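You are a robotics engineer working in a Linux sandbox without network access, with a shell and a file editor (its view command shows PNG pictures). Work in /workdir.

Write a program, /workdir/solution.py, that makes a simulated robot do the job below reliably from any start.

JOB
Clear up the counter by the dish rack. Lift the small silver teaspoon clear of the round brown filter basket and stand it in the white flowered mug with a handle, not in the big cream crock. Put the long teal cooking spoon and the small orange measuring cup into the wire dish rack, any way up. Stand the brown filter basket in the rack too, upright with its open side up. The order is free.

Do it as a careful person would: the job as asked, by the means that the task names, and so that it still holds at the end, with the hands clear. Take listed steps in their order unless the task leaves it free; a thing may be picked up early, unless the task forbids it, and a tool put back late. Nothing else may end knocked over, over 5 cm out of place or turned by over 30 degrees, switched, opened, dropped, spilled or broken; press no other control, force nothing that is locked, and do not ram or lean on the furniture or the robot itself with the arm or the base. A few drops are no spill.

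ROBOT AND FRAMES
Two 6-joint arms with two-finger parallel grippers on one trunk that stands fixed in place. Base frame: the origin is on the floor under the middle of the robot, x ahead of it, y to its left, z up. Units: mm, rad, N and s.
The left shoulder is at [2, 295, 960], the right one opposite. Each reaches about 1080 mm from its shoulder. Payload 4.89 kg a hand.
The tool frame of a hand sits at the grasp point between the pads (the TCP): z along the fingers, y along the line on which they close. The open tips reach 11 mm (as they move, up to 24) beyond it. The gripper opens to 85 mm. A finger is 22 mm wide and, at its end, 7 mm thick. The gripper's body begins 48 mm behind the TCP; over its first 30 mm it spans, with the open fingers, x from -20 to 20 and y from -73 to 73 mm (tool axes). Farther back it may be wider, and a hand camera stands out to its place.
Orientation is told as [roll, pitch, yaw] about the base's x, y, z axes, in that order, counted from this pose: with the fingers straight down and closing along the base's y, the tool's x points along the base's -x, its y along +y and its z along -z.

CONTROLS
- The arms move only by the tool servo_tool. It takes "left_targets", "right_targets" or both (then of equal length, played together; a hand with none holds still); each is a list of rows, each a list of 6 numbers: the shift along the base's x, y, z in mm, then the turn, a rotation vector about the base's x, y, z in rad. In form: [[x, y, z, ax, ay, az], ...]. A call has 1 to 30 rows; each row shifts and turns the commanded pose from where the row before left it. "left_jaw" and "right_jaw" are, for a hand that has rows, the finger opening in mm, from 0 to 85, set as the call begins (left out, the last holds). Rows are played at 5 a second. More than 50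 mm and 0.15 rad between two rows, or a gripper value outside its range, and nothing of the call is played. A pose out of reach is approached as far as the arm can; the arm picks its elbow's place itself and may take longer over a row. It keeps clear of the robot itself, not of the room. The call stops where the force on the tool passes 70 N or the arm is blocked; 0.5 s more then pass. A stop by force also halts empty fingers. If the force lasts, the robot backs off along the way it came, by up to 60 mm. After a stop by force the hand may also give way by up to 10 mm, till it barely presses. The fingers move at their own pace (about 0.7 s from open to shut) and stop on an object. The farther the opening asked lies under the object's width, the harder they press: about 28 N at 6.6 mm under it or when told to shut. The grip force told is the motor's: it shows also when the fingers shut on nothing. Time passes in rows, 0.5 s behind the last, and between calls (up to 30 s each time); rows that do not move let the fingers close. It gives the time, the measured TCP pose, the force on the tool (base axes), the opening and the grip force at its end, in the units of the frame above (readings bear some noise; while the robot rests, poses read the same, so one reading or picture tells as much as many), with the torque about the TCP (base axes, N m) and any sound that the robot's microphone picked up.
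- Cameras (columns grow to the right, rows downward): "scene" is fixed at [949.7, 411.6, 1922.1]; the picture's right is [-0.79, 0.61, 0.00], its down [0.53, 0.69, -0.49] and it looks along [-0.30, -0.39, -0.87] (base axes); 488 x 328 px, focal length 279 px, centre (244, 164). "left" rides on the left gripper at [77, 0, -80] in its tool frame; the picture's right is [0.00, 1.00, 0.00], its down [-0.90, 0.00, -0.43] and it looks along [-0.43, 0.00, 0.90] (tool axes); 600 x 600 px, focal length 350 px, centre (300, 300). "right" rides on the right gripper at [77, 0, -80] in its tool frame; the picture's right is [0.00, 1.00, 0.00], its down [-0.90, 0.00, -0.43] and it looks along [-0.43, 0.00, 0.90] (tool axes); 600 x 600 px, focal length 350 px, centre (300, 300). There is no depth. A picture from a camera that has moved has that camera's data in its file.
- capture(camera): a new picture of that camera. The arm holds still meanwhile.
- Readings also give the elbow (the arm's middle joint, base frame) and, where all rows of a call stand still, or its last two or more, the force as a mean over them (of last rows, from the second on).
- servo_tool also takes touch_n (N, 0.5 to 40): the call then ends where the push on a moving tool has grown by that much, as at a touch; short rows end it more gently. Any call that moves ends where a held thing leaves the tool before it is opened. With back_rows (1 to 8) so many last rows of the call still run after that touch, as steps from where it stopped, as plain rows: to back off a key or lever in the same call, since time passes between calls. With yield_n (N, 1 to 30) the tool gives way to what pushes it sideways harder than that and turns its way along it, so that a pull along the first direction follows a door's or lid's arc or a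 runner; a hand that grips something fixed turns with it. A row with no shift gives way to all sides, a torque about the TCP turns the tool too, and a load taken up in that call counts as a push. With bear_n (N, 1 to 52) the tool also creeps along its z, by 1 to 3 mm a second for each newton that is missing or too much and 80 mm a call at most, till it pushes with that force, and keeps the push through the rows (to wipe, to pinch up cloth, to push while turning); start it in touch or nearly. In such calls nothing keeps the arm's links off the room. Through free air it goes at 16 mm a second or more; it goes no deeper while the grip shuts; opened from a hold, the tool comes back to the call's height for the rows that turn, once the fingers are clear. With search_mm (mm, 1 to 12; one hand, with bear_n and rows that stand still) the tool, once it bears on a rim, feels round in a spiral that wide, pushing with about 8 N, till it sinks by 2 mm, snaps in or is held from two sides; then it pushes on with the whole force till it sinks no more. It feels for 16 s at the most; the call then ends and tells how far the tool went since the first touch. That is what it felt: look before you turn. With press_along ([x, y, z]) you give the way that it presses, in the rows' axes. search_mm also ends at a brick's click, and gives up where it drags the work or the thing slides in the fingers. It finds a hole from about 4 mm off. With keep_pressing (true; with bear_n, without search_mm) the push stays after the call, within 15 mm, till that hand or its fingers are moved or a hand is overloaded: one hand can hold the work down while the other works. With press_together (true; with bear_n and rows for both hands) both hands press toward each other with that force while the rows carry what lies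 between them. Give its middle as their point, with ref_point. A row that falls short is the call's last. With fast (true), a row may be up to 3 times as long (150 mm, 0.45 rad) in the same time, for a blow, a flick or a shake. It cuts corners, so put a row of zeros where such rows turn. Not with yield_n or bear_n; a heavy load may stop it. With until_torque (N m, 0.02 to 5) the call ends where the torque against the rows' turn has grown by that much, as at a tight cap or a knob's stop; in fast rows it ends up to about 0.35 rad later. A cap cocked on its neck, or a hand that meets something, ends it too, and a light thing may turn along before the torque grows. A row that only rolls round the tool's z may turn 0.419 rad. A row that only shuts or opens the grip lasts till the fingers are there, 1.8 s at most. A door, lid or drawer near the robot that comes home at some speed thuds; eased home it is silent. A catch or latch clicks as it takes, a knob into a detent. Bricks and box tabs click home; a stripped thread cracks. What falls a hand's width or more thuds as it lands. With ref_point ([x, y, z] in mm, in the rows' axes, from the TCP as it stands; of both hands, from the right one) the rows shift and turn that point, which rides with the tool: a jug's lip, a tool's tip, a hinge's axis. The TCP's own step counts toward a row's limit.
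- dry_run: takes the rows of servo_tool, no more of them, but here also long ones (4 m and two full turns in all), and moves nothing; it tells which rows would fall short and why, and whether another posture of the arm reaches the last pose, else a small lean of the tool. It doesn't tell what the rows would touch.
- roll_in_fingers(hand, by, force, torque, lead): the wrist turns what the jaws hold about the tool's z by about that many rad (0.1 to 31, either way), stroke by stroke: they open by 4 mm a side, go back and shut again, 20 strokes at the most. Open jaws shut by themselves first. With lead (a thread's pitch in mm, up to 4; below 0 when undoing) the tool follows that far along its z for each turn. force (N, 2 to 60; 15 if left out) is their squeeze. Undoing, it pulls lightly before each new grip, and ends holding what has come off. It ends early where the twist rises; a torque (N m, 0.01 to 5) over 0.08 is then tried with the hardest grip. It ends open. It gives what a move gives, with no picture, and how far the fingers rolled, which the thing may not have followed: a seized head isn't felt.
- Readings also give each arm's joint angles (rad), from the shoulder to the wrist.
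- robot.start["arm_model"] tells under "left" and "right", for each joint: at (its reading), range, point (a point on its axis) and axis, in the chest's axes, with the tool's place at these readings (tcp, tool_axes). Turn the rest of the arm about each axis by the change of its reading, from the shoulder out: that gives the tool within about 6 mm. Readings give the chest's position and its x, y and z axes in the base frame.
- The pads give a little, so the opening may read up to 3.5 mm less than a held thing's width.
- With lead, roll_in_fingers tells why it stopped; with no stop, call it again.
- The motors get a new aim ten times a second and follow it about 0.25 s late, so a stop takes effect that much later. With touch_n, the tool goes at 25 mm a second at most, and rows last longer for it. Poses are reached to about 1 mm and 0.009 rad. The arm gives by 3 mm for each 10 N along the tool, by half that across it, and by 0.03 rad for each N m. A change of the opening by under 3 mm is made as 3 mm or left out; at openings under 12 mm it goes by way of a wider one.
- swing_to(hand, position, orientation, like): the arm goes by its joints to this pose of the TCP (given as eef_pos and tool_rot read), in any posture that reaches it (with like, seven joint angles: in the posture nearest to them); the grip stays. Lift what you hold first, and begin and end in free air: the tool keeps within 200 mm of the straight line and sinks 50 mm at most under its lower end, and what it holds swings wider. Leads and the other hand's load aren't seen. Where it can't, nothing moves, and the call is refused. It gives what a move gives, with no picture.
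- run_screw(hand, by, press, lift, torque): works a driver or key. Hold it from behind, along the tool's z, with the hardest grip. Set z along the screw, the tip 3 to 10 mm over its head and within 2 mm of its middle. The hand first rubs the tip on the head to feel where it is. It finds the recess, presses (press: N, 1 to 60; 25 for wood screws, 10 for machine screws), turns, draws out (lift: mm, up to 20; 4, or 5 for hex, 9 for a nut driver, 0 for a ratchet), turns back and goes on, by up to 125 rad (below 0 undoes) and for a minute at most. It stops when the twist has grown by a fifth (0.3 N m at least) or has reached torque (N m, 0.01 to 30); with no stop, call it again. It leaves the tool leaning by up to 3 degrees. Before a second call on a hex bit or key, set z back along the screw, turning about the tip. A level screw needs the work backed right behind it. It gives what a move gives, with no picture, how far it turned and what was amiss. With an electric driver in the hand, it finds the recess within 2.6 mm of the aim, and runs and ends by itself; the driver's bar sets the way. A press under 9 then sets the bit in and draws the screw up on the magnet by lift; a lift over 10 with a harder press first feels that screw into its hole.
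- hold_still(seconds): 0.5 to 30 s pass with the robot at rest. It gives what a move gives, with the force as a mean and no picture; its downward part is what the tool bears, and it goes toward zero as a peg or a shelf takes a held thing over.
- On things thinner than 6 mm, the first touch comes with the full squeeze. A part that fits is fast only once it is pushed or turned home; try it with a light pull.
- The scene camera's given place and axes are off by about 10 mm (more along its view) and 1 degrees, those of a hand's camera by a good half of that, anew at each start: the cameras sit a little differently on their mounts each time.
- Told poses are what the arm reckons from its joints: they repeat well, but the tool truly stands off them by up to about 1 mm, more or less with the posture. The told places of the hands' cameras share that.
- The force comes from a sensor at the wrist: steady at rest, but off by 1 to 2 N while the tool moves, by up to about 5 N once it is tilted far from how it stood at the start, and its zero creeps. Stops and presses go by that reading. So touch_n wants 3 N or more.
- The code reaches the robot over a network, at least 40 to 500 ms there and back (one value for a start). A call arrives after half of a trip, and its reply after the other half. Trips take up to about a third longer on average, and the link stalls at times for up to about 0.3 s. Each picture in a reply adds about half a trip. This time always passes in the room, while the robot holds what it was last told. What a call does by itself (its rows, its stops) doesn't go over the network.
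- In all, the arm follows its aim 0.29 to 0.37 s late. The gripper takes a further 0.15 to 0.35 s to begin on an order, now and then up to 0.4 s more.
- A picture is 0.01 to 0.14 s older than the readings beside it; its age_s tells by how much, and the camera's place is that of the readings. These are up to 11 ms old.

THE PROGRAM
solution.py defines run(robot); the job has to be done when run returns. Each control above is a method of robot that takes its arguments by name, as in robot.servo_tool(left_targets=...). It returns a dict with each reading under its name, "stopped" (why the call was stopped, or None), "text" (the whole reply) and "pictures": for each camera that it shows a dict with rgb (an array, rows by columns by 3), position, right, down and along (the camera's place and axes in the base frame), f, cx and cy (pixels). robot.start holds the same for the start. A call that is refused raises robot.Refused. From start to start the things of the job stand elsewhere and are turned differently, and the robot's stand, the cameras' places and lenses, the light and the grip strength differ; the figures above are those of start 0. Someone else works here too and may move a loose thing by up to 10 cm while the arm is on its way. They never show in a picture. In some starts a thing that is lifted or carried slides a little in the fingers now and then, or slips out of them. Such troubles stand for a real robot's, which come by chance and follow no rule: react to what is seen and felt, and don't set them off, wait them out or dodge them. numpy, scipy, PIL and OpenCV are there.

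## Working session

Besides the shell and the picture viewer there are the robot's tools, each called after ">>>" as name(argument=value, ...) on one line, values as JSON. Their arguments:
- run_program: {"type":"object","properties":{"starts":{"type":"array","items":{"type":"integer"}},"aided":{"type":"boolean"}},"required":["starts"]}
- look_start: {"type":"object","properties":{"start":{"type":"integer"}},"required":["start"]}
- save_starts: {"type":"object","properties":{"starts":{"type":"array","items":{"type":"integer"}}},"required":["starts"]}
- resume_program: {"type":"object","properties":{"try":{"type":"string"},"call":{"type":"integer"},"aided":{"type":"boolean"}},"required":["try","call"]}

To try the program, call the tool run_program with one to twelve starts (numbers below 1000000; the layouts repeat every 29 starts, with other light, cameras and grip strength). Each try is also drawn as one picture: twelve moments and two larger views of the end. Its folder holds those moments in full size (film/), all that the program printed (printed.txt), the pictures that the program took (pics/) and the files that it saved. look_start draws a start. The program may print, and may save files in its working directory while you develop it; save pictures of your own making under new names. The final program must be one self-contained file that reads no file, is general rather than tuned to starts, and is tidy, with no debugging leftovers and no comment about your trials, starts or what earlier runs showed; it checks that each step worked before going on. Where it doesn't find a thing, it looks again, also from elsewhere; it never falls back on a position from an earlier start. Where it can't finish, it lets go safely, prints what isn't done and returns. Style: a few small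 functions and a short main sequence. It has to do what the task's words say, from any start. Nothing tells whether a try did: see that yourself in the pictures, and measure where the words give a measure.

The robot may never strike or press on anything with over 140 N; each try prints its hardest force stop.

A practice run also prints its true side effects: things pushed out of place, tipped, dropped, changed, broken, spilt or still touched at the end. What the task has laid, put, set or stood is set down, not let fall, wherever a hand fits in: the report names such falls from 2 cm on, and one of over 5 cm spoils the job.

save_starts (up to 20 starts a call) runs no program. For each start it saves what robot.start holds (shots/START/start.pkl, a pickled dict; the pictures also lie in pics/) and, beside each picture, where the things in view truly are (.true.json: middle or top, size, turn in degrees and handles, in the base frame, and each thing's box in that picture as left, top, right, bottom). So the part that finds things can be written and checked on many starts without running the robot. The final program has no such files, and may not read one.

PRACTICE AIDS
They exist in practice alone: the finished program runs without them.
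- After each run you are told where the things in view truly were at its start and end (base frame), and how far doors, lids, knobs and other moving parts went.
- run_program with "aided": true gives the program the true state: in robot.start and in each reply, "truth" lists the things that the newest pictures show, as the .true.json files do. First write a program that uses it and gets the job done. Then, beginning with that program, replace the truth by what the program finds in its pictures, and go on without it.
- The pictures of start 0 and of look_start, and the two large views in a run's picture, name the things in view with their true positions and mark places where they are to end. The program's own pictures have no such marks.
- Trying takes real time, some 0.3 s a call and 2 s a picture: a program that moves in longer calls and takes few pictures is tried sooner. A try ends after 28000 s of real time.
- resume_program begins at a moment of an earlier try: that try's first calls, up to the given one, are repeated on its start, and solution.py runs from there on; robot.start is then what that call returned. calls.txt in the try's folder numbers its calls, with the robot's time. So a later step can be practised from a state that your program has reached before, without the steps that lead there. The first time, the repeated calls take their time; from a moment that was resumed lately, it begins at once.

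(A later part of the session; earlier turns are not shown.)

View /tmp/a.png

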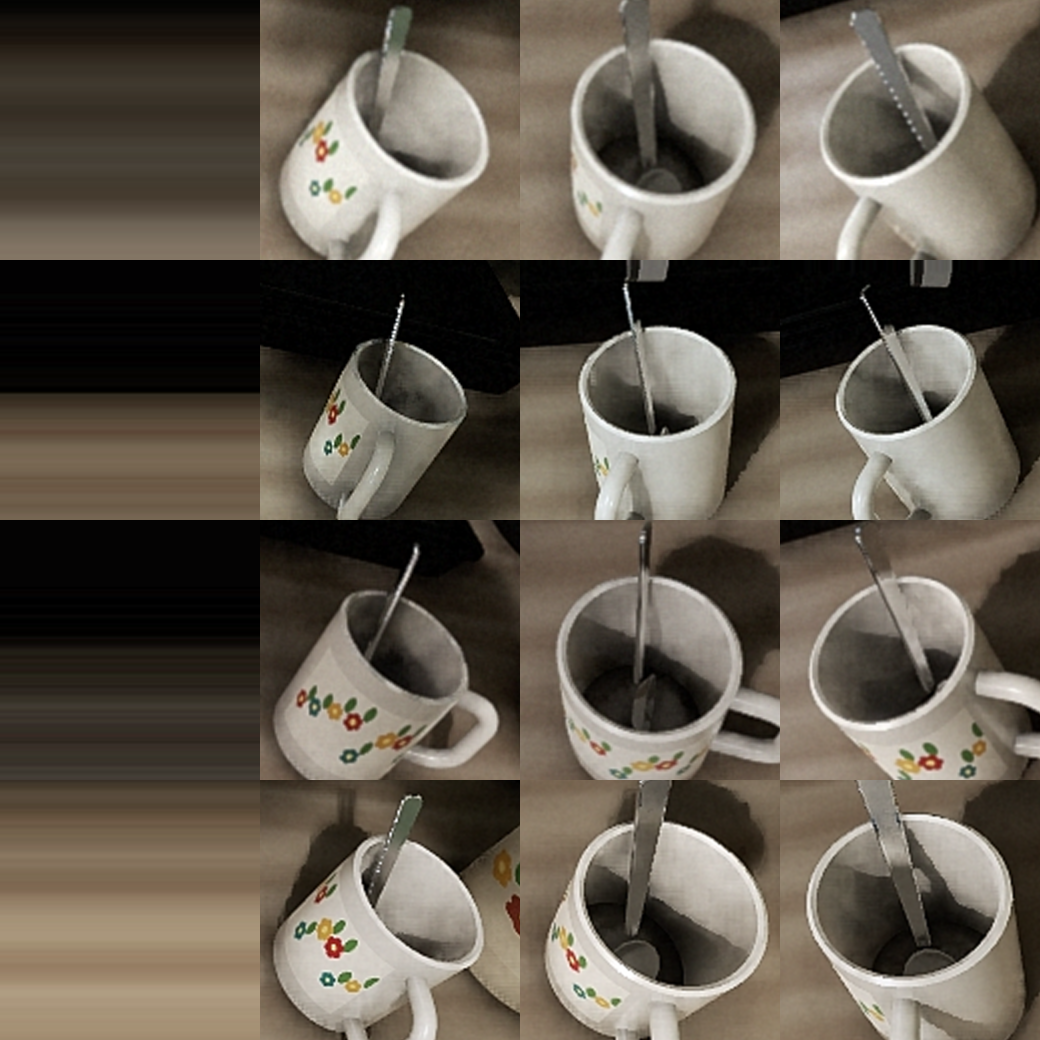

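```bash
cd /workdir && md5sum solution.py dev/main.py && cat -n dev/main.py | sed -n 1,450p
```

```text
a71cbff7a83bf9aebe66dab8e59523af  solution.py
a71cbff7a83bf9aebe66dab8e59523af  dev/main.py
     1	"""Clear the counter: teaspoon into the mug; cooking spoon, cup and filter basket into the dish rack.
     2	
     3	The hand cameras are calibrated from a few views, and shape models are fitted to their pictures.
     4	Grips and places are chosen for clearance and reach, and things are set down by touch.
     5	Lengths are in mm and angles in degrees; poses are 4 x 4 matrices in the base frame.
     6	"""
     7	import functools
     8	import itertools
     9	from collections import namedtuple
    10	
    11	import cv2
    12	import numpy as np
    13	from scipy.optimize import least_squares
    14	from scipy.spatial import cKDTree
    15	from scipy.spatial.transform import Rotation
    16	
    17	SPOON, CUP, TEASPOON, BASKET, MUG, RACK = (
    18	    "cooking spoon", "measuring cup", "teaspoon", "filter basket", "mug", "dish rack")
    19	JOB = (CUP, SPOON, TEASPOON, BASKET)
    20	TRIES = 8
    21	
    22	COUNTER, RACK_FLOOR, MUG_FLOOR = 900.0, 912.0, 909.0
    23	FREE_HEIGHT = 1050.0                    # above the rack's rail and all that stands on the counter
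    24	COUNTER_EDGE = -325.0                   # from the middle of the rack
    25	NEAR = 45.0                             # the last stretch to a thing or a place is straight and slow
    26	CAMERA = np.array([77.0, 0.0, -80.0])   # in the tool frame
    27	CLEAR_ROWS = 345                        # the fingers hide the picture below this row
    28	IMPOSSIBLE = 100.0                      # strain of a pose that collides or is out of reach
    29	X, Y, UP = np.eye(3)
    30	
    31	# Boxes to keep clear of (lowest and highest corner), from the middle of the rack's foot.
    32	BOXES = np.array([
    33	    [[-204, -148, 0], [-197, 148, 121]], [[-204, -148, 0], [204, -141, 121]],       # rack walls
    34	    [[-204, 141, 0], [204, 148, 121]], [[-204, -148, 0], [204, -124, 24]],
    35	    [[-204, 124, 0], [204, 148, 24]], [[98, -125, 0], [260, 125, 230]],             # pan
    36	    [[-295, -182, 0], [-287, 182, 16]], [[-295, -182, 0], [235, -174, 16]],         # drain tray's rim
    37	    [[-67, -1200, 251], [400, -236, 900]], [[-100, -1200, 400], [0, -236, 500]],    # cupboard, knobs
    38	    [[-45, -236, 410], [400, -160, 700]], [[15, -650, 0], [400, -260, 50]],         # shelf, baking tray
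    39	    [[-325, -1200, 0], [400, -668, 155]],                                           # crock's corner
    40	], float)
    41	
    42	# Where the cameras survey the rack and the counter from, and what they aim at, in the same frame.
    43	SURVEY = {"left": ([[-300, 140, 350], [-260, 30, 350], [-350, -100, 350]], [-135, -10, 20]),
    44	          "right": ([[-350, -290, 350], [-290, -450, 390], [-330, -600, 350]], [-175, -430, 30])}
    45	
    46	rng = np.random.default_rng(0)
    47	
    48	
    49	class Trouble(Exception):
    50	    """A step did not work."""
    51	
    52	
    53	# ---------------------------------------------------------------- geometry
    54	
    55	def unit(v):
    56	    return v / np.maximum(np.linalg.norm(v, axis=-1, keepdims=True), 1e-9)
    57	
    58	
    59	def shift(offset):
    60	    offset = np.asarray(offset, float)
    61	    pose = np.tile(np.eye(4), offset.shape[:-1] + (1, 1))
    62	    pose[..., :3, 3] = offset
    63	    return pose
    64	
    65	
    66	def turn(axis, degrees):
    67	    vector = np.radians(degrees)[..., None] * axis
    68	    pose = shift(0 * vector)
    69	    pose[..., :3, :3] = Rotation.from_rotvec(vector.reshape(-1, 3)).as_matrix().reshape(pose[..., :3, :3].shape)
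    70	    return pose
    71	
    72	
    73	def carry(pose, points):
    74	    return points @ np.swapaxes(pose[..., :3, :3], -1, -2) + pose[..., None, :3, 3]
    75	
    76	
    77	def thing_pose(state):
    78	    """Pose of a thing from its x, y, z, heading, tilt and spin about its own axis."""
    79	    return shift(state[..., :3]) @ turn(UP, state[..., 3]) @ turn(Y, state[..., 4]) @ turn(UP, state[..., 5])
    80	
    81	
    82	def tool_pose(state):
    83	    """Pose of a tool from its x, y, z, lean about x and y, and yaw; all zero points straight down."""
    84	    return shift(state[..., :3]) @ turn(state[..., 3:] * [1, 1, 0], 1.0) @ turn(UP, state[..., 5]) @ turn(Y, 180.0)
    85	
    86	
    87	def tool_state(pose):
    88	    axis = unit(np.cross(-UP, pose[..., :3, 2]))
    89	    lean = np.degrees(np.arccos(np.clip(-pose[..., 2, 2], -1, 1)))
    90	    level = turn(axis, -lean) @ pose
    91	    yaw = np.degrees(np.arctan2(-level[..., 0, 1], level[..., 1, 1]))
    92	    return np.concatenate([pose[..., :3, 3], axis[..., :2] * lean[..., None], yaw[..., None]], -1)
    93	
    94	
    95	def path(poses, step):
    96	    """Tool poses along straight legs; the wrist never turns the way round that meets its stop."""
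    97	    states = tool_state(np.array(poses))
    98	    legs = [np.linspace(a, b, 2 + int(max(np.linalg.norm((b - a)[:3]) / step, np.linalg.norm((b - a)[3:]) / 7)))[1:]
    99	            for a, b in zip(states, states[1:])]
   100	    return tool_pose(np.vstack([states[:1], *legs]))
   101	
   102	
   103	def aim(eye, target):
   104	    """Tool pose that has the camera at eye and the target in the clear part of its picture."""
   105	    way = unit(target - eye)
   106	    lean = turn(unit(np.cross(-UP, way)), np.degrees(np.arccos(-way[2])))
   107	    return shift(eye) @ lean @ turn(Y, 189.0) @ shift(-CAMERA)
   108	
   109	
   110	def climb(score, states, steps, spread, finest, brood=40):
   111	    """Improve states side by side by ever smaller random steps; gives the better ones, the best first."""
   112	    while spread > finest:
   113	        shape = (len(states), brood, len(steps))
   114	        tries = states[:, None] + spread * steps * rng.normal(size=shape) * rng.random(shape) ** 2
   115	        tries[:, 0] = states
   116	        scores = score(tries.reshape(-1, len(steps))).reshape(shape[:2])
   117	        keep = np.argsort(-scores.max(axis=1))[:max(6, int(0.9 * len(states)))]
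   118	        states, spread = tries[keep, scores.argmax(axis=1)[keep]], 0.88 * spread
   119	    return states
   120	
   121	
   122	def in_parts(score, states):
   123	    """Scores of many states, reckoned a part at a time to save memory."""
   124	    return np.concatenate([score(part) for part in np.array_split(states, 1 + len(states) // 2000)])
   125	
   126	
   127	def best_few(score, states, count):
   128	    return states[np.argsort(-in_parts(score, states))[:count]]
   129	
   130	
   131	# ---------------------------------------------------------------- models (z is a thing's axis)
   132	
   133	def dashes(corners, step):
   134	    """Middles and directions of short pieces of a polyline."""
   135	    far = np.r_[0, np.cumsum(np.linalg.norm(np.diff(corners, axis=0), axis=1))]
   136	    at = np.linspace(0, far[-1], 2 + int(far[-1] / step))
   137	    dots = np.stack([np.interp(at, far, c) for c in np.transpose(corners)], 1)
   138	    return np.stack([(dots[1:] + dots[:-1]) / 2, unit(np.diff(dots, axis=0))], 1)
   139	
   140	
   141	def arc(radius, z, step, start=-180, end=180):
   142	    angle = np.radians(np.linspace(start, end, 60))
   143	    return dashes(np.c_[radius * np.cos(angle), radius * np.sin(angle), np.full(60, z)], step)
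   144	
   145	
   146	def shell(top, foot, height):
   147	    """Points on the wall of a round, open thing."""
   148	    parts = np.linspace(0, 1, int(height / 4))
   149	    return np.vstack([arc(foot + (top - foot) * part - 1, (part - 0.5) * height, 4) for part in parts])[:, 0]
   150	
   151	
   152	def vessel(top, foot, height):
   153	    """Outlines of a round, open thing as seen from +x, from above and from below; and its skin."""
   154	    z, step = height / 2, top / 6
   155	    sides = [dashes([[top / 9, side * top, z], [foot / 9, side * foot, -z]], step) for side in (-0.99, 0.99)]
   156	    above = [*sides, arc(top, z, step), arc(top - 3, z, 2 * step), arc(foot, -z, step, -80, 80)]
   157	    below = [*sides, arc(top, z, step, -100, 100), arc(foot, -z, step)]
   158	    floor = [arc(radius, -z, 4)[:, 0] for radius in np.arange(2, foot - 2, 4)]
   159	    return [np.vstack(above), np.vstack(below)], np.vstack([*floor, shell(top, foot, height)])
   160	
   161	
   162	def spoon(length, bowl, breadth, neck, end, rise):
   163	    """Outline and skin of a spoon; read backwards, the outline is its own mirror image."""
   164	    top, throat, angle = length / 2, bowl - length / 2, np.linspace(0, np.pi, 30)
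   165	    dish = np.c_[0 * angle + rise, breadth / 2 * np.sin(angle), throat - bowl / 2 * (1 - np.cos(angle))]
   166	    half = np.vstack([dashes([[0, 0, top], [0, end, top], [0, neck, throat]], length / 40), dashes(dish, length / 30)])
   167	    half = np.repeat(half, 1 + 2 * (np.abs(half[:, 0, 2]) > 0.93 * top), axis=0)  # the ends tell it from a long bar
   168	    outline = np.vstack([half, half[::-1] * [1, -1, 1]])
   169	    return [outline], np.vstack([outline[:, 0] * [1, part, 1] for part in (0.9, 0.4)])
   170	
   171	
   172	def mug():
   173	    handle = np.array([[38, 0, 32], [66, 0, 32], [74, 0, 15], [72, 0, -10], [58, 0, -26], [38, 0, -28]])
   174	    sides = np.vstack([dashes(handle + 6 * side * Y, 7) for side in (-1, 1)])
   175	    outline = np.vstack([arc(39.5, 47.5, 8), arc(36.5, 47.5, 10), arc(36, -47.5, 12), sides])
   176	    return [outline], np.vstack([shell(39.5, 36, 95), sides[:, 0]])
   177	
   178	
   179	def rack():
   180	    side = np.array([[200, 145, 0], [-175, 145, 0], [-193, 138, 0], [-200, 120, 0]])
   181	    rail = np.vstack([side, side[::-1] * [1, -1, 1]])
   182	    wires = [dashes([[x, -110, 12], [x, 110, 12]], 45) for x in range(-168, 60, 30)]
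   183	    tray = dashes([[-100, 184, 15], [-289, 184, 15], [-289, -184, 15], [-100, -184, 15]], 25)
   184	    outline = np.vstack([dashes(rail + 118 * UP, 14), dashes(rail + 68 * UP, 20), *wires, tray])
   185	    return [outline], outline[:, 0]
   186	
   187	
   188	# colour: ranges of hue and saturation; rests: tilts at which it lies still;
   189	# steps: how freely a fit changes each part of its state; seen: the match from which it counts as found
   190	Model = namedtuple("Model", "outlines skin colour rests steps seen")
   191	MODELS = {
   192	    SPOON: Model(*spoon(236, 87, 64, 6, 6, 4), (160, 205, 0.35, 1), [90], [1, 1, 1, 0.6, 0.6, 2], 0.4),
   193	    CUP: Model(*vessel(26.5, 23, 35), (-10, 25, 0.58, 1), [0, 85, 180], [1, 1, 1, 6, 3, 0], 0.4),
   194	    TEASPOON: Model(*spoon(135, 43, 28, 3.2, 7, 5), None, [90], [0.5, 0.5, 0.4, 0.5, 0.3, 0.8], 0.22),
   195	    BASKET: Model(*vessel(48, 41, 65), (22, 50, 0.55, 1), [0, 85, 180], [1, 1, 1, 4, 2, 0], 0.38),
   196	    MUG: Model(*mug(), (-60, 300, 0, 0.22), [0], [1, 1, 0, 4, 0, 0], 0.45),
   197	    RACK: Model(*rack(), None, [0], [1, 1, 0, 0.3, 0, 0], 0.25),
   198	}
   199	
   200	# The pads meet the thing at place, depth beyond the TCP. They close across its axis or, twisted, along it.
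   201	# jaw: the opening to come with; widths: between which a good hold reads
   202	Grip = namedtuple("Grip", "place twist depth jaw widths")
   203	GRIPS = {
   204	    SPOON: [Grip([0, 0, -15], 0, 11, 21, (8, 17))],
   205	    CUP: [Grip([0, 0, 0], 0, 13, 76, (40, 58))],
   206	    TEASPOON: [Grip([0, 0, 63], 0, 12, 26, (9, 17)), Grip([0, 0, -46], 0, 12, 42, (22, 32))],
   207	    BASKET: [Grip([0, 45, 27], 0, 0, 30, (1, 14)), Grip([0, 30, 0], -90, 8, 85, (56, 70))],
   208	}
   209	SPOTS = {SPOON: [-50, 80], CUP: [-30, -10], BASKET: [-120, -60]}  # in the rack, leaving room for each other
   210	
   211	# A thing may be set down in any state within leeway of middle (whose z is the floor), best near spot.
   212	# It is carried there above the given height. A move aside, to be gripped better from there, is not final.
   213	Goal = namedtuple("Goal", "middle leeway spot height final", defaults=(None, FREE_HEIGHT, False))
   214	Move = namedtuple("Move", "hand name grip goal")
   215	
   216	
   217	# ---------------------------------------------------------------- seeing
   218	
   219	class View:
   220	    """A hand camera's picture, corrected for the error of the camera's mount."""
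   221	
   222	    def __init__(self, picture, mount):
   223	        axes = Rotation.from_matrix(np.c_[picture["right"], picture["down"], picture["along"]])
   224	        self.eye = picture["position"] + axes.apply(mount[:3])
   225	        self.axes = (axes * Rotation.from_rotvec(mount[3:], degrees=True)).as_matrix()
   226	        self.focal, self.centre = picture["f"], complex(picture["cx"] - 0.5, picture["cy"] - 0.5)
   227	        self.rgb = picture["rgb"][:CLEAR_ROWS]
   228	
   229	    def pixels(self, points):
   230	        """Where points show, as column + 1j * row."""
   231	        p = (points - np.float32(self.eye)) @ np.float32(self.axes)
   232	        return self.centre + self.focal * (p[..., 0] + 1j * p[..., 1]) / np.maximum(p[..., 2], 1)
   233	
   234	    def rays(self, pixels):
   235	        p = (pixels - self.centre) / self.focal
   236	        return unit(np.c_[p.real, p.imag, np.ones(len(p))] @ self.axes.T)
   237	
   238	    @functools.lru_cache(maxsize=30)
   239	    def layer(self, colour, blur):
   240	        """The blurred map of a colour (None: of edges); the last channel is 1 inside the picture."""
   241	        image = cv2.GaussianBlur(np.float32(self.rgb) / 255, (0, 0), 0.8)
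   242	        maps = np.dstack([colour_map(image, colour) if colour else edge_map(image), np.ones(image.shape[:2])])
   243	        return cv2.GaussianBlur(np.float32(maps), (0, 0), blur)
   244	
   245	    def sample(self, colour, blur, pixels):
   246	        return cv2.remap(self.layer(colour, blur), np.float32(pixels.real), np.float32(pixels.imag), cv2.INTER_LINEAR)
   247	
   248	
   249	def edge_map(image):
   250	    """Strength and doubled direction of the edges."""
   251	    slope = cv2.Sobel(image, -1, 1, 0, scale=1 / 8) + 1j * cv2.Sobel(image, -1, 0, 1, scale=1 / 8)
   252	    square = (slope ** 2).mean(axis=2)
   253	    square /= np.abs(square) + 0.02 ** 2
   254	    return np.dstack([square.real, square.imag])
   255	
   256	
   257	def colour_map(image, colour):
   258	    hue, saturation, value = cv2.split(cv2.cvtColor(image, cv2.COLOR_RGB2HSV))
   259	    inside = ((hue - colour[0]) % 360 <= colour[1] - colour[0]) & (saturation >= colour[2]) & (saturation <= colour[3])
   260	    return np.where(value < 0.15, 0.3, inside)
   261	
   262	
   263	def some(points, count):
   264	    return np.float32(points[np.linspace(0, len(points) - 1, count).round().astype(int)])
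   265	
   266	
   267	def outline_from(eye, name, poses, count):
   268	    """Points of the thing's outline as it shows to an eye, and points a little further along it."""
   269	    outline, *below = (some(outline, count) for outline in MODELS[name].outlines)
   270	    if below:
   271	        x, y, z = np.einsum("ni,nij->jn", eye - poses[:, :3, 3], poses[:, :3, :3])
   272	        poses = poses @ np.float32(turn(UP, np.degrees(np.arctan2(y, x))))
   273	        outline = np.where(z[:, None, None, None] > 0, outline, below[0])
   274	    return carry(poses, outline[..., 0, :]), carry(poses, outline.sum(axis=-2))
   275	
   276	
   277	def match(name, poses, views, blur=1.0, count=120):
   278	    """How well the pictures show the thing's outline and colour at each pose, from 0 to 1."""
   279	    model, poses = MODELS[name], np.float32(poses)
   280	    body = carry(poses, some(model.skin, count))
   281	    edges = colours = 0
   282	    for view in views:
   283	        points, ahead = outline_from(view.eye, name, poses, count)
   284	        at = view.pixels(points)
   285	        way = np.exp(2j * np.angle(view.pixels(ahead) - at))
   286	        edge = view.sample(None, blur, at)
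   287	        along, weight = -edge[..., 0] * way.real - edge[..., 1] * way.imag, 1
   288	        if name == TEASPOON:  # it is thin and has no colour: both sides must show, and near, square views count most
   289	            sight, along = poses[:, :3, 3] - view.eye, np.minimum(along, along[:, ::-1])
   290	            weight = 650 * np.abs(np.sum(sight * poses[:, :3, 0], -1)) / np.sum(sight ** 2, -1)
   291	        edges += weight * np.stack([along, edge[..., 2]]).mean(axis=2)
   292	        if model.colour:
   293	            colours += view.sample(model.colour, blur, view.pixels(body)).mean(axis=1).T
   294	    parts = [edges, colours] if model.colour else [edges]
   295	    return np.prod([np.maximum(total, 0) / np.maximum(seen, min(2, 0.5 * len(views)))
   296	                    for total, seen in parts], axis=0) ** (1 / len(parts))
   297	
   298	
   299	def fit(name, states, views):
   300	    """The state in the range of those given that the pictures show best, and its match."""
   301	    def score(blur, count):
   302	        return lambda tries: match(name, thing_pose(np.clip(tries, low, high)), views, blur, count)
   303	    steps, coarse = np.array(MODELS[name].steps), 1.5 if name == TEASPOON else 3.0
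   304	    margin = steps * [10, 10, 10, 10, 10, 0]
   305	    low, high = states.min(axis=0) - margin, states.max(axis=0) + margin
   306	    states = best_few(score(coarse, 120), best_few(score(coarse + 1, 28), states, 1000), 60)
   307	    states = climb(score(coarse, 40), states, steps, 8 * coarse, 3)
   308	    state = np.clip(climb(score(1.0, 120), np.clip(states, low, high), steps, 8, 0.5)[0], low, high)
   309	    return state, match(name, thing_pose(state[None]), views)[0]
   310	
   311	
   312	def lowest(name, states):
   313	    """How far the thing reaches below its middle."""
   314	    return -(thing_pose(states)[..., 2, :3] @ MODELS[name].skin[::7].T).min(axis=-1)
   315	
   316	
   317	def scatter(name, places, floors):
   318	    """States of the thing at these places, turned at random, resting on one of the floors."""
   319	    count, tilts = len(places), [*MODELS[name].rests] * 12 + [*range(0, 180, 15)] * (name not in (MUG, TEASPOON))
   320	    states = np.c_[places, rng.choice(floors, count), rng.uniform(-180, 180, count),
   321	                   rng.choice(tilts, count), np.full(count, 180)]
   322	    states[:, 2] += lowest(name, states)
   323	    return states
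   324	
   325	
   326	def leaning(middle, radius, floor, rim, count=15000):
   327	    """States of the teaspoon with its tip on the floor of a vessel and its handle on the rim."""
   328	    ring = unit(rng.normal(size=(2, count, 2)))
   329	    tip = np.c_[middle[:2] + (radius - 6) * np.sqrt(rng.random((count, 1))) * ring[0], np.full(count, floor)]
   330	    x, y, z = unit(np.c_[middle[:2] + radius * ring[1], np.full(count, rim)] - tip).T
   331	    return np.c_[tip + 67.5 * np.c_[x, y, z], np.degrees([np.arctan2(y, x), np.arccos(z)]).T,
   332	                 rng.choice([0, 180], count) + rng.normal(0, 10, count)]
   333	
   334	
   335	def haunts(name, scene, placed):
   336	    """States in which the thing may be, the likelier first, and how much of it shows in them."""
   337	    def over(low, high, count, *floors):
   338	        return scatter(name, scene[RACK][:2] + rng.uniform(low, high, (count, 2)), floors)
   339	    if name == MUG:
   340	        yield over([-310, -700], [40, -200], 20000, COUNTER), 1
   341	    elif name != TEASPOON:
   342	        yield over([-320, -680], [100, 180], 20000, COUNTER, RACK_FLOOR, RACK_FLOOR + 50), 1
   343	    else:
   344	        if MUG in scene:
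   345	            yield leaning(scene[MUG], 34, MUG_FLOOR, COUNTER + 95), 0.7
   346	        if BASKET in scene and not placed:
   347	            basket = scene[BASKET]
   348	            yield scatter(name, basket[:2] + rng.uniform(-16, 16, (15000, 2)), [basket[2] + 32.5]), 1
   349	            yield leaning(basket, 43, basket[2] - 28, basket[2] + 32), 1
   350	        yield over([-285, -660], [-15, -200], 250000, COUNTER), 0.65
   351	
   352	
   353	def find(name, scene, views, placed=False):
   354	    """The thing's state, or None if the pictures don't show it."""
   355	    best, surest = None, 1
   356	    for states, shows in haunts(name, scene, placed):
   357	        state, score = fit(name, states, views)
   358	        if name != TEASPOON:  # a round thing's place is found before its turn
   359	            turned = scatter(name, state[:2] + rng.normal(0, 3, (2000, 2)), [state[2] - lowest(name, state)])
   360	            state, score = fit(name, np.vstack([state, turned]), views)
   361	        if score / (shows * MODELS[name].seen) > surest:
   362	            best, surest = state, score / (shows * MODELS[name].seen)
   363	        if surest > 1.3:
   364	            break
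   365	    return best
   366	
   367	
   368	def feature_pairs(pictures):
   369	    """Pixels of the same features in every two pictures."""
   370	    sift = cv2.SIFT_create(contrastThreshold=0.02, enable_precise_upscale=True)
   371	    free = np.zeros(pictures[0]["rgb"].shape[:2], np.uint8)
   372	    free[:CLEAR_ROWS] = free[:520, 215:390] = 1  # the room also shows between the open fingers
   373	    features = [sift.detectAndCompute(p["rgb"], free) for p in pictures]
   374	    pairs = []
   375	    for (i, (keys, looks)), (j, (other_keys, other_looks)) in itertools.combinations(enumerate(features), 2):
   376	        if min(len(keys), len(other_keys)) > 10:
   377	            same = [a for a, b in cv2.BFMatcher().knnMatch(looks, other_looks, k=2) if a.distance < 0.7 * b.distance]
   378	            pairs.append((i, j, np.array([complex(*keys[m.queryIdx].pt) for m in same]),
   379	                          np.array([complex(*other_keys[m.trainIdx].pt) for m in same])))
   380	    return [pair for pair in pairs if len(pair[2]) > 10]
   381	
   382	
   383	def fit_mount(pictures):
   384	    """The shift and turn of a camera that make its rays to common features meet, and how many meet."""
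   385	    def misses(mount):
   386	        views, out = [View(p, mount) for p in pictures], [mount * usual ** -1 / 10]
   387	        for i, j, first, second in pairs:
   388	            line, a, b = unit(views[j].eye - views[i].eye), views[i].rays(first), views[j].rays(second)
   389	            across = np.linalg.norm(np.c_[np.cross(line, a), np.cross(line, b)], axis=1)
   390	            out.append(views[i].focal * (np.cross(a, b) @ line) / across)
   391	        return np.concatenate(out)
   392	    pairs, usual, mount = feature_pairs(pictures), np.repeat([6, 0.5], 3), np.zeros(6)
   393	    for pixels in (4, 1, 0.4):
   394	        mount = least_squares(misses, mount, loss="cauchy", f_scale=pixels, x_scale=usual).x
   395	    return mount, np.sum(np.abs(misses(mount)) < 0.5)
   396	
   397	
   398	# ---------------------------------------------------------------- planning
   399	
   400	def hand_balls(jaw):
   401	    """Balls that cover a hand, in the tool frame: x, y, z, radius and how close each may come to things."""
   402	    half, tip = jaw / 2, 24.4 - 13.4 * (jaw / 85) ** 2.5
   403	    links = [(half + 17, tip - 47), (0.3 * jaw + 36, -46 - 0.18 * jaw), (0.11 * jaw + 54, -68 - 0.22 * jaw)]
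   404	    pads = [(x, side * (half + r), tip - back, r, 3) for side in (-1, 1) for x in (-7.5, 0, 7.5)
   405	            for back, r in ((3.5, 3.5), (13, 3.5), (26, 4))]
   406	    fingers = [(x, side * y, z, 11, 2.5) for side in (-1, 1) for x in (-9, 9) for y, z in links]
   407	    body = [(0, 22, -75, 22, 1), (0, -22, -75, 22, 1), (84, 0, -100, 22, 1), (-40, 0, -102, 26, 1)]
   408	    return np.array(pads + fingers + body + [(0, 0, -back, 42, 1) for back in range(125, 300, 34)])
   409	
   410	
   411	def arm_posture(hand, poses):
   412	    """Points along the wrist and forearm, and how much reach, roll or bend of the wrist is left, for tool poses."""
   413	    wrist = poses[..., :3, 3] - 242 * poses[..., :3, 2]
   414	    x, y = np.moveaxis((wrist - hand.base)[..., :2], -1, 0)
   415	    heading = np.arctan2(y, x) + hand.sign * np.arcsin(134 / np.maximum(np.hypot(x, y), 134))
   416	    ahead = np.stack([np.cos(heading), np.sin(heading), 0 * x], -1)
   417	    across = np.cross(UP, ahead)
   418	    link = unit(np.cross(across, poses[..., :3, 2]))
   419	    knuckle = wrist + 100 * link
   420	    far, high = np.sum((knuckle - hand.base) * ahead, -1), (knuckle - hand.base)[..., 2]
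   421	    span = np.hypot(far, high)
   422	    rise = np.arctan2(high, far) + np.arccos(np.clip((425 ** 2 + span ** 2 - 392 ** 2) / (850 * span), -1, 1))
   423	    elbow = hand.base + 425 * (np.cos(rise)[..., None] * ahead + np.sin(rise)[..., None] * UP)
   424	    end = knuckle + 127 * hand.sign * across
   425	    points = [(wrist + knuckle) / 2, knuckle + 20 * link, (knuckle + end) / 2]
   426	    points += [end + part * (elbow - end) for part in np.linspace(0, 0.75, 6)]
   427	    roll = np.degrees(np.arccos(np.clip(np.sum(link * poses[..., :3, 0], -1), -1, 1)))
   428	    bend = np.degrees(np.arccos(np.abs(np.sum(across * poses[..., :3, 2], -1)).clip(0, 1)))
   429	    return np.stack(points, -2), np.min([1.5 * (814 - span), 168 - roll, bend - 20], axis=0)
   430	
   431	
   432	class Room:
   433	    """What a hand has to keep clear of: the fixed boxes and the things of a scene."""
   434	
   435	    def __init__(self, scene, without=None, height=FREE_HEIGHT):
   436	        self.height = height
   437	        skins = [carry(thing_pose(scene[name]), MODELS[name].skin) for name in scene if name not in (RACK, without)]
   438	        self.things = cKDTree(np.vstack([np.zeros((1, 3)), *skins]))
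   439	        self.to_rack = np.linalg.inv(thing_pose(scene[RACK]))
   440	
   441	    def distance(self, points):
   442	        flat = points.reshape(-1, 3)
   443	        x, y, z = np.float32(carry(self.to_rack, flat).T)
   444	        least = self.things.query(flat, distance_upper_bound=65)[0] ** 2
   445	        for low, high in np.float32(BOXES):
   446	            least = np.minimum(least, sum((c - np.clip(c, a, b)) ** 2 for c, a, b in zip((x, y, z), low, high)))
   447	        return np.sqrt(least).reshape(points.shape[:-1])
   448	
   449	    def strain(self, hand, poses, jaw, load=None):
   450	        """0 where all is clear, in easy reach and the load (points in the tool frame) is well over the counter."""
```

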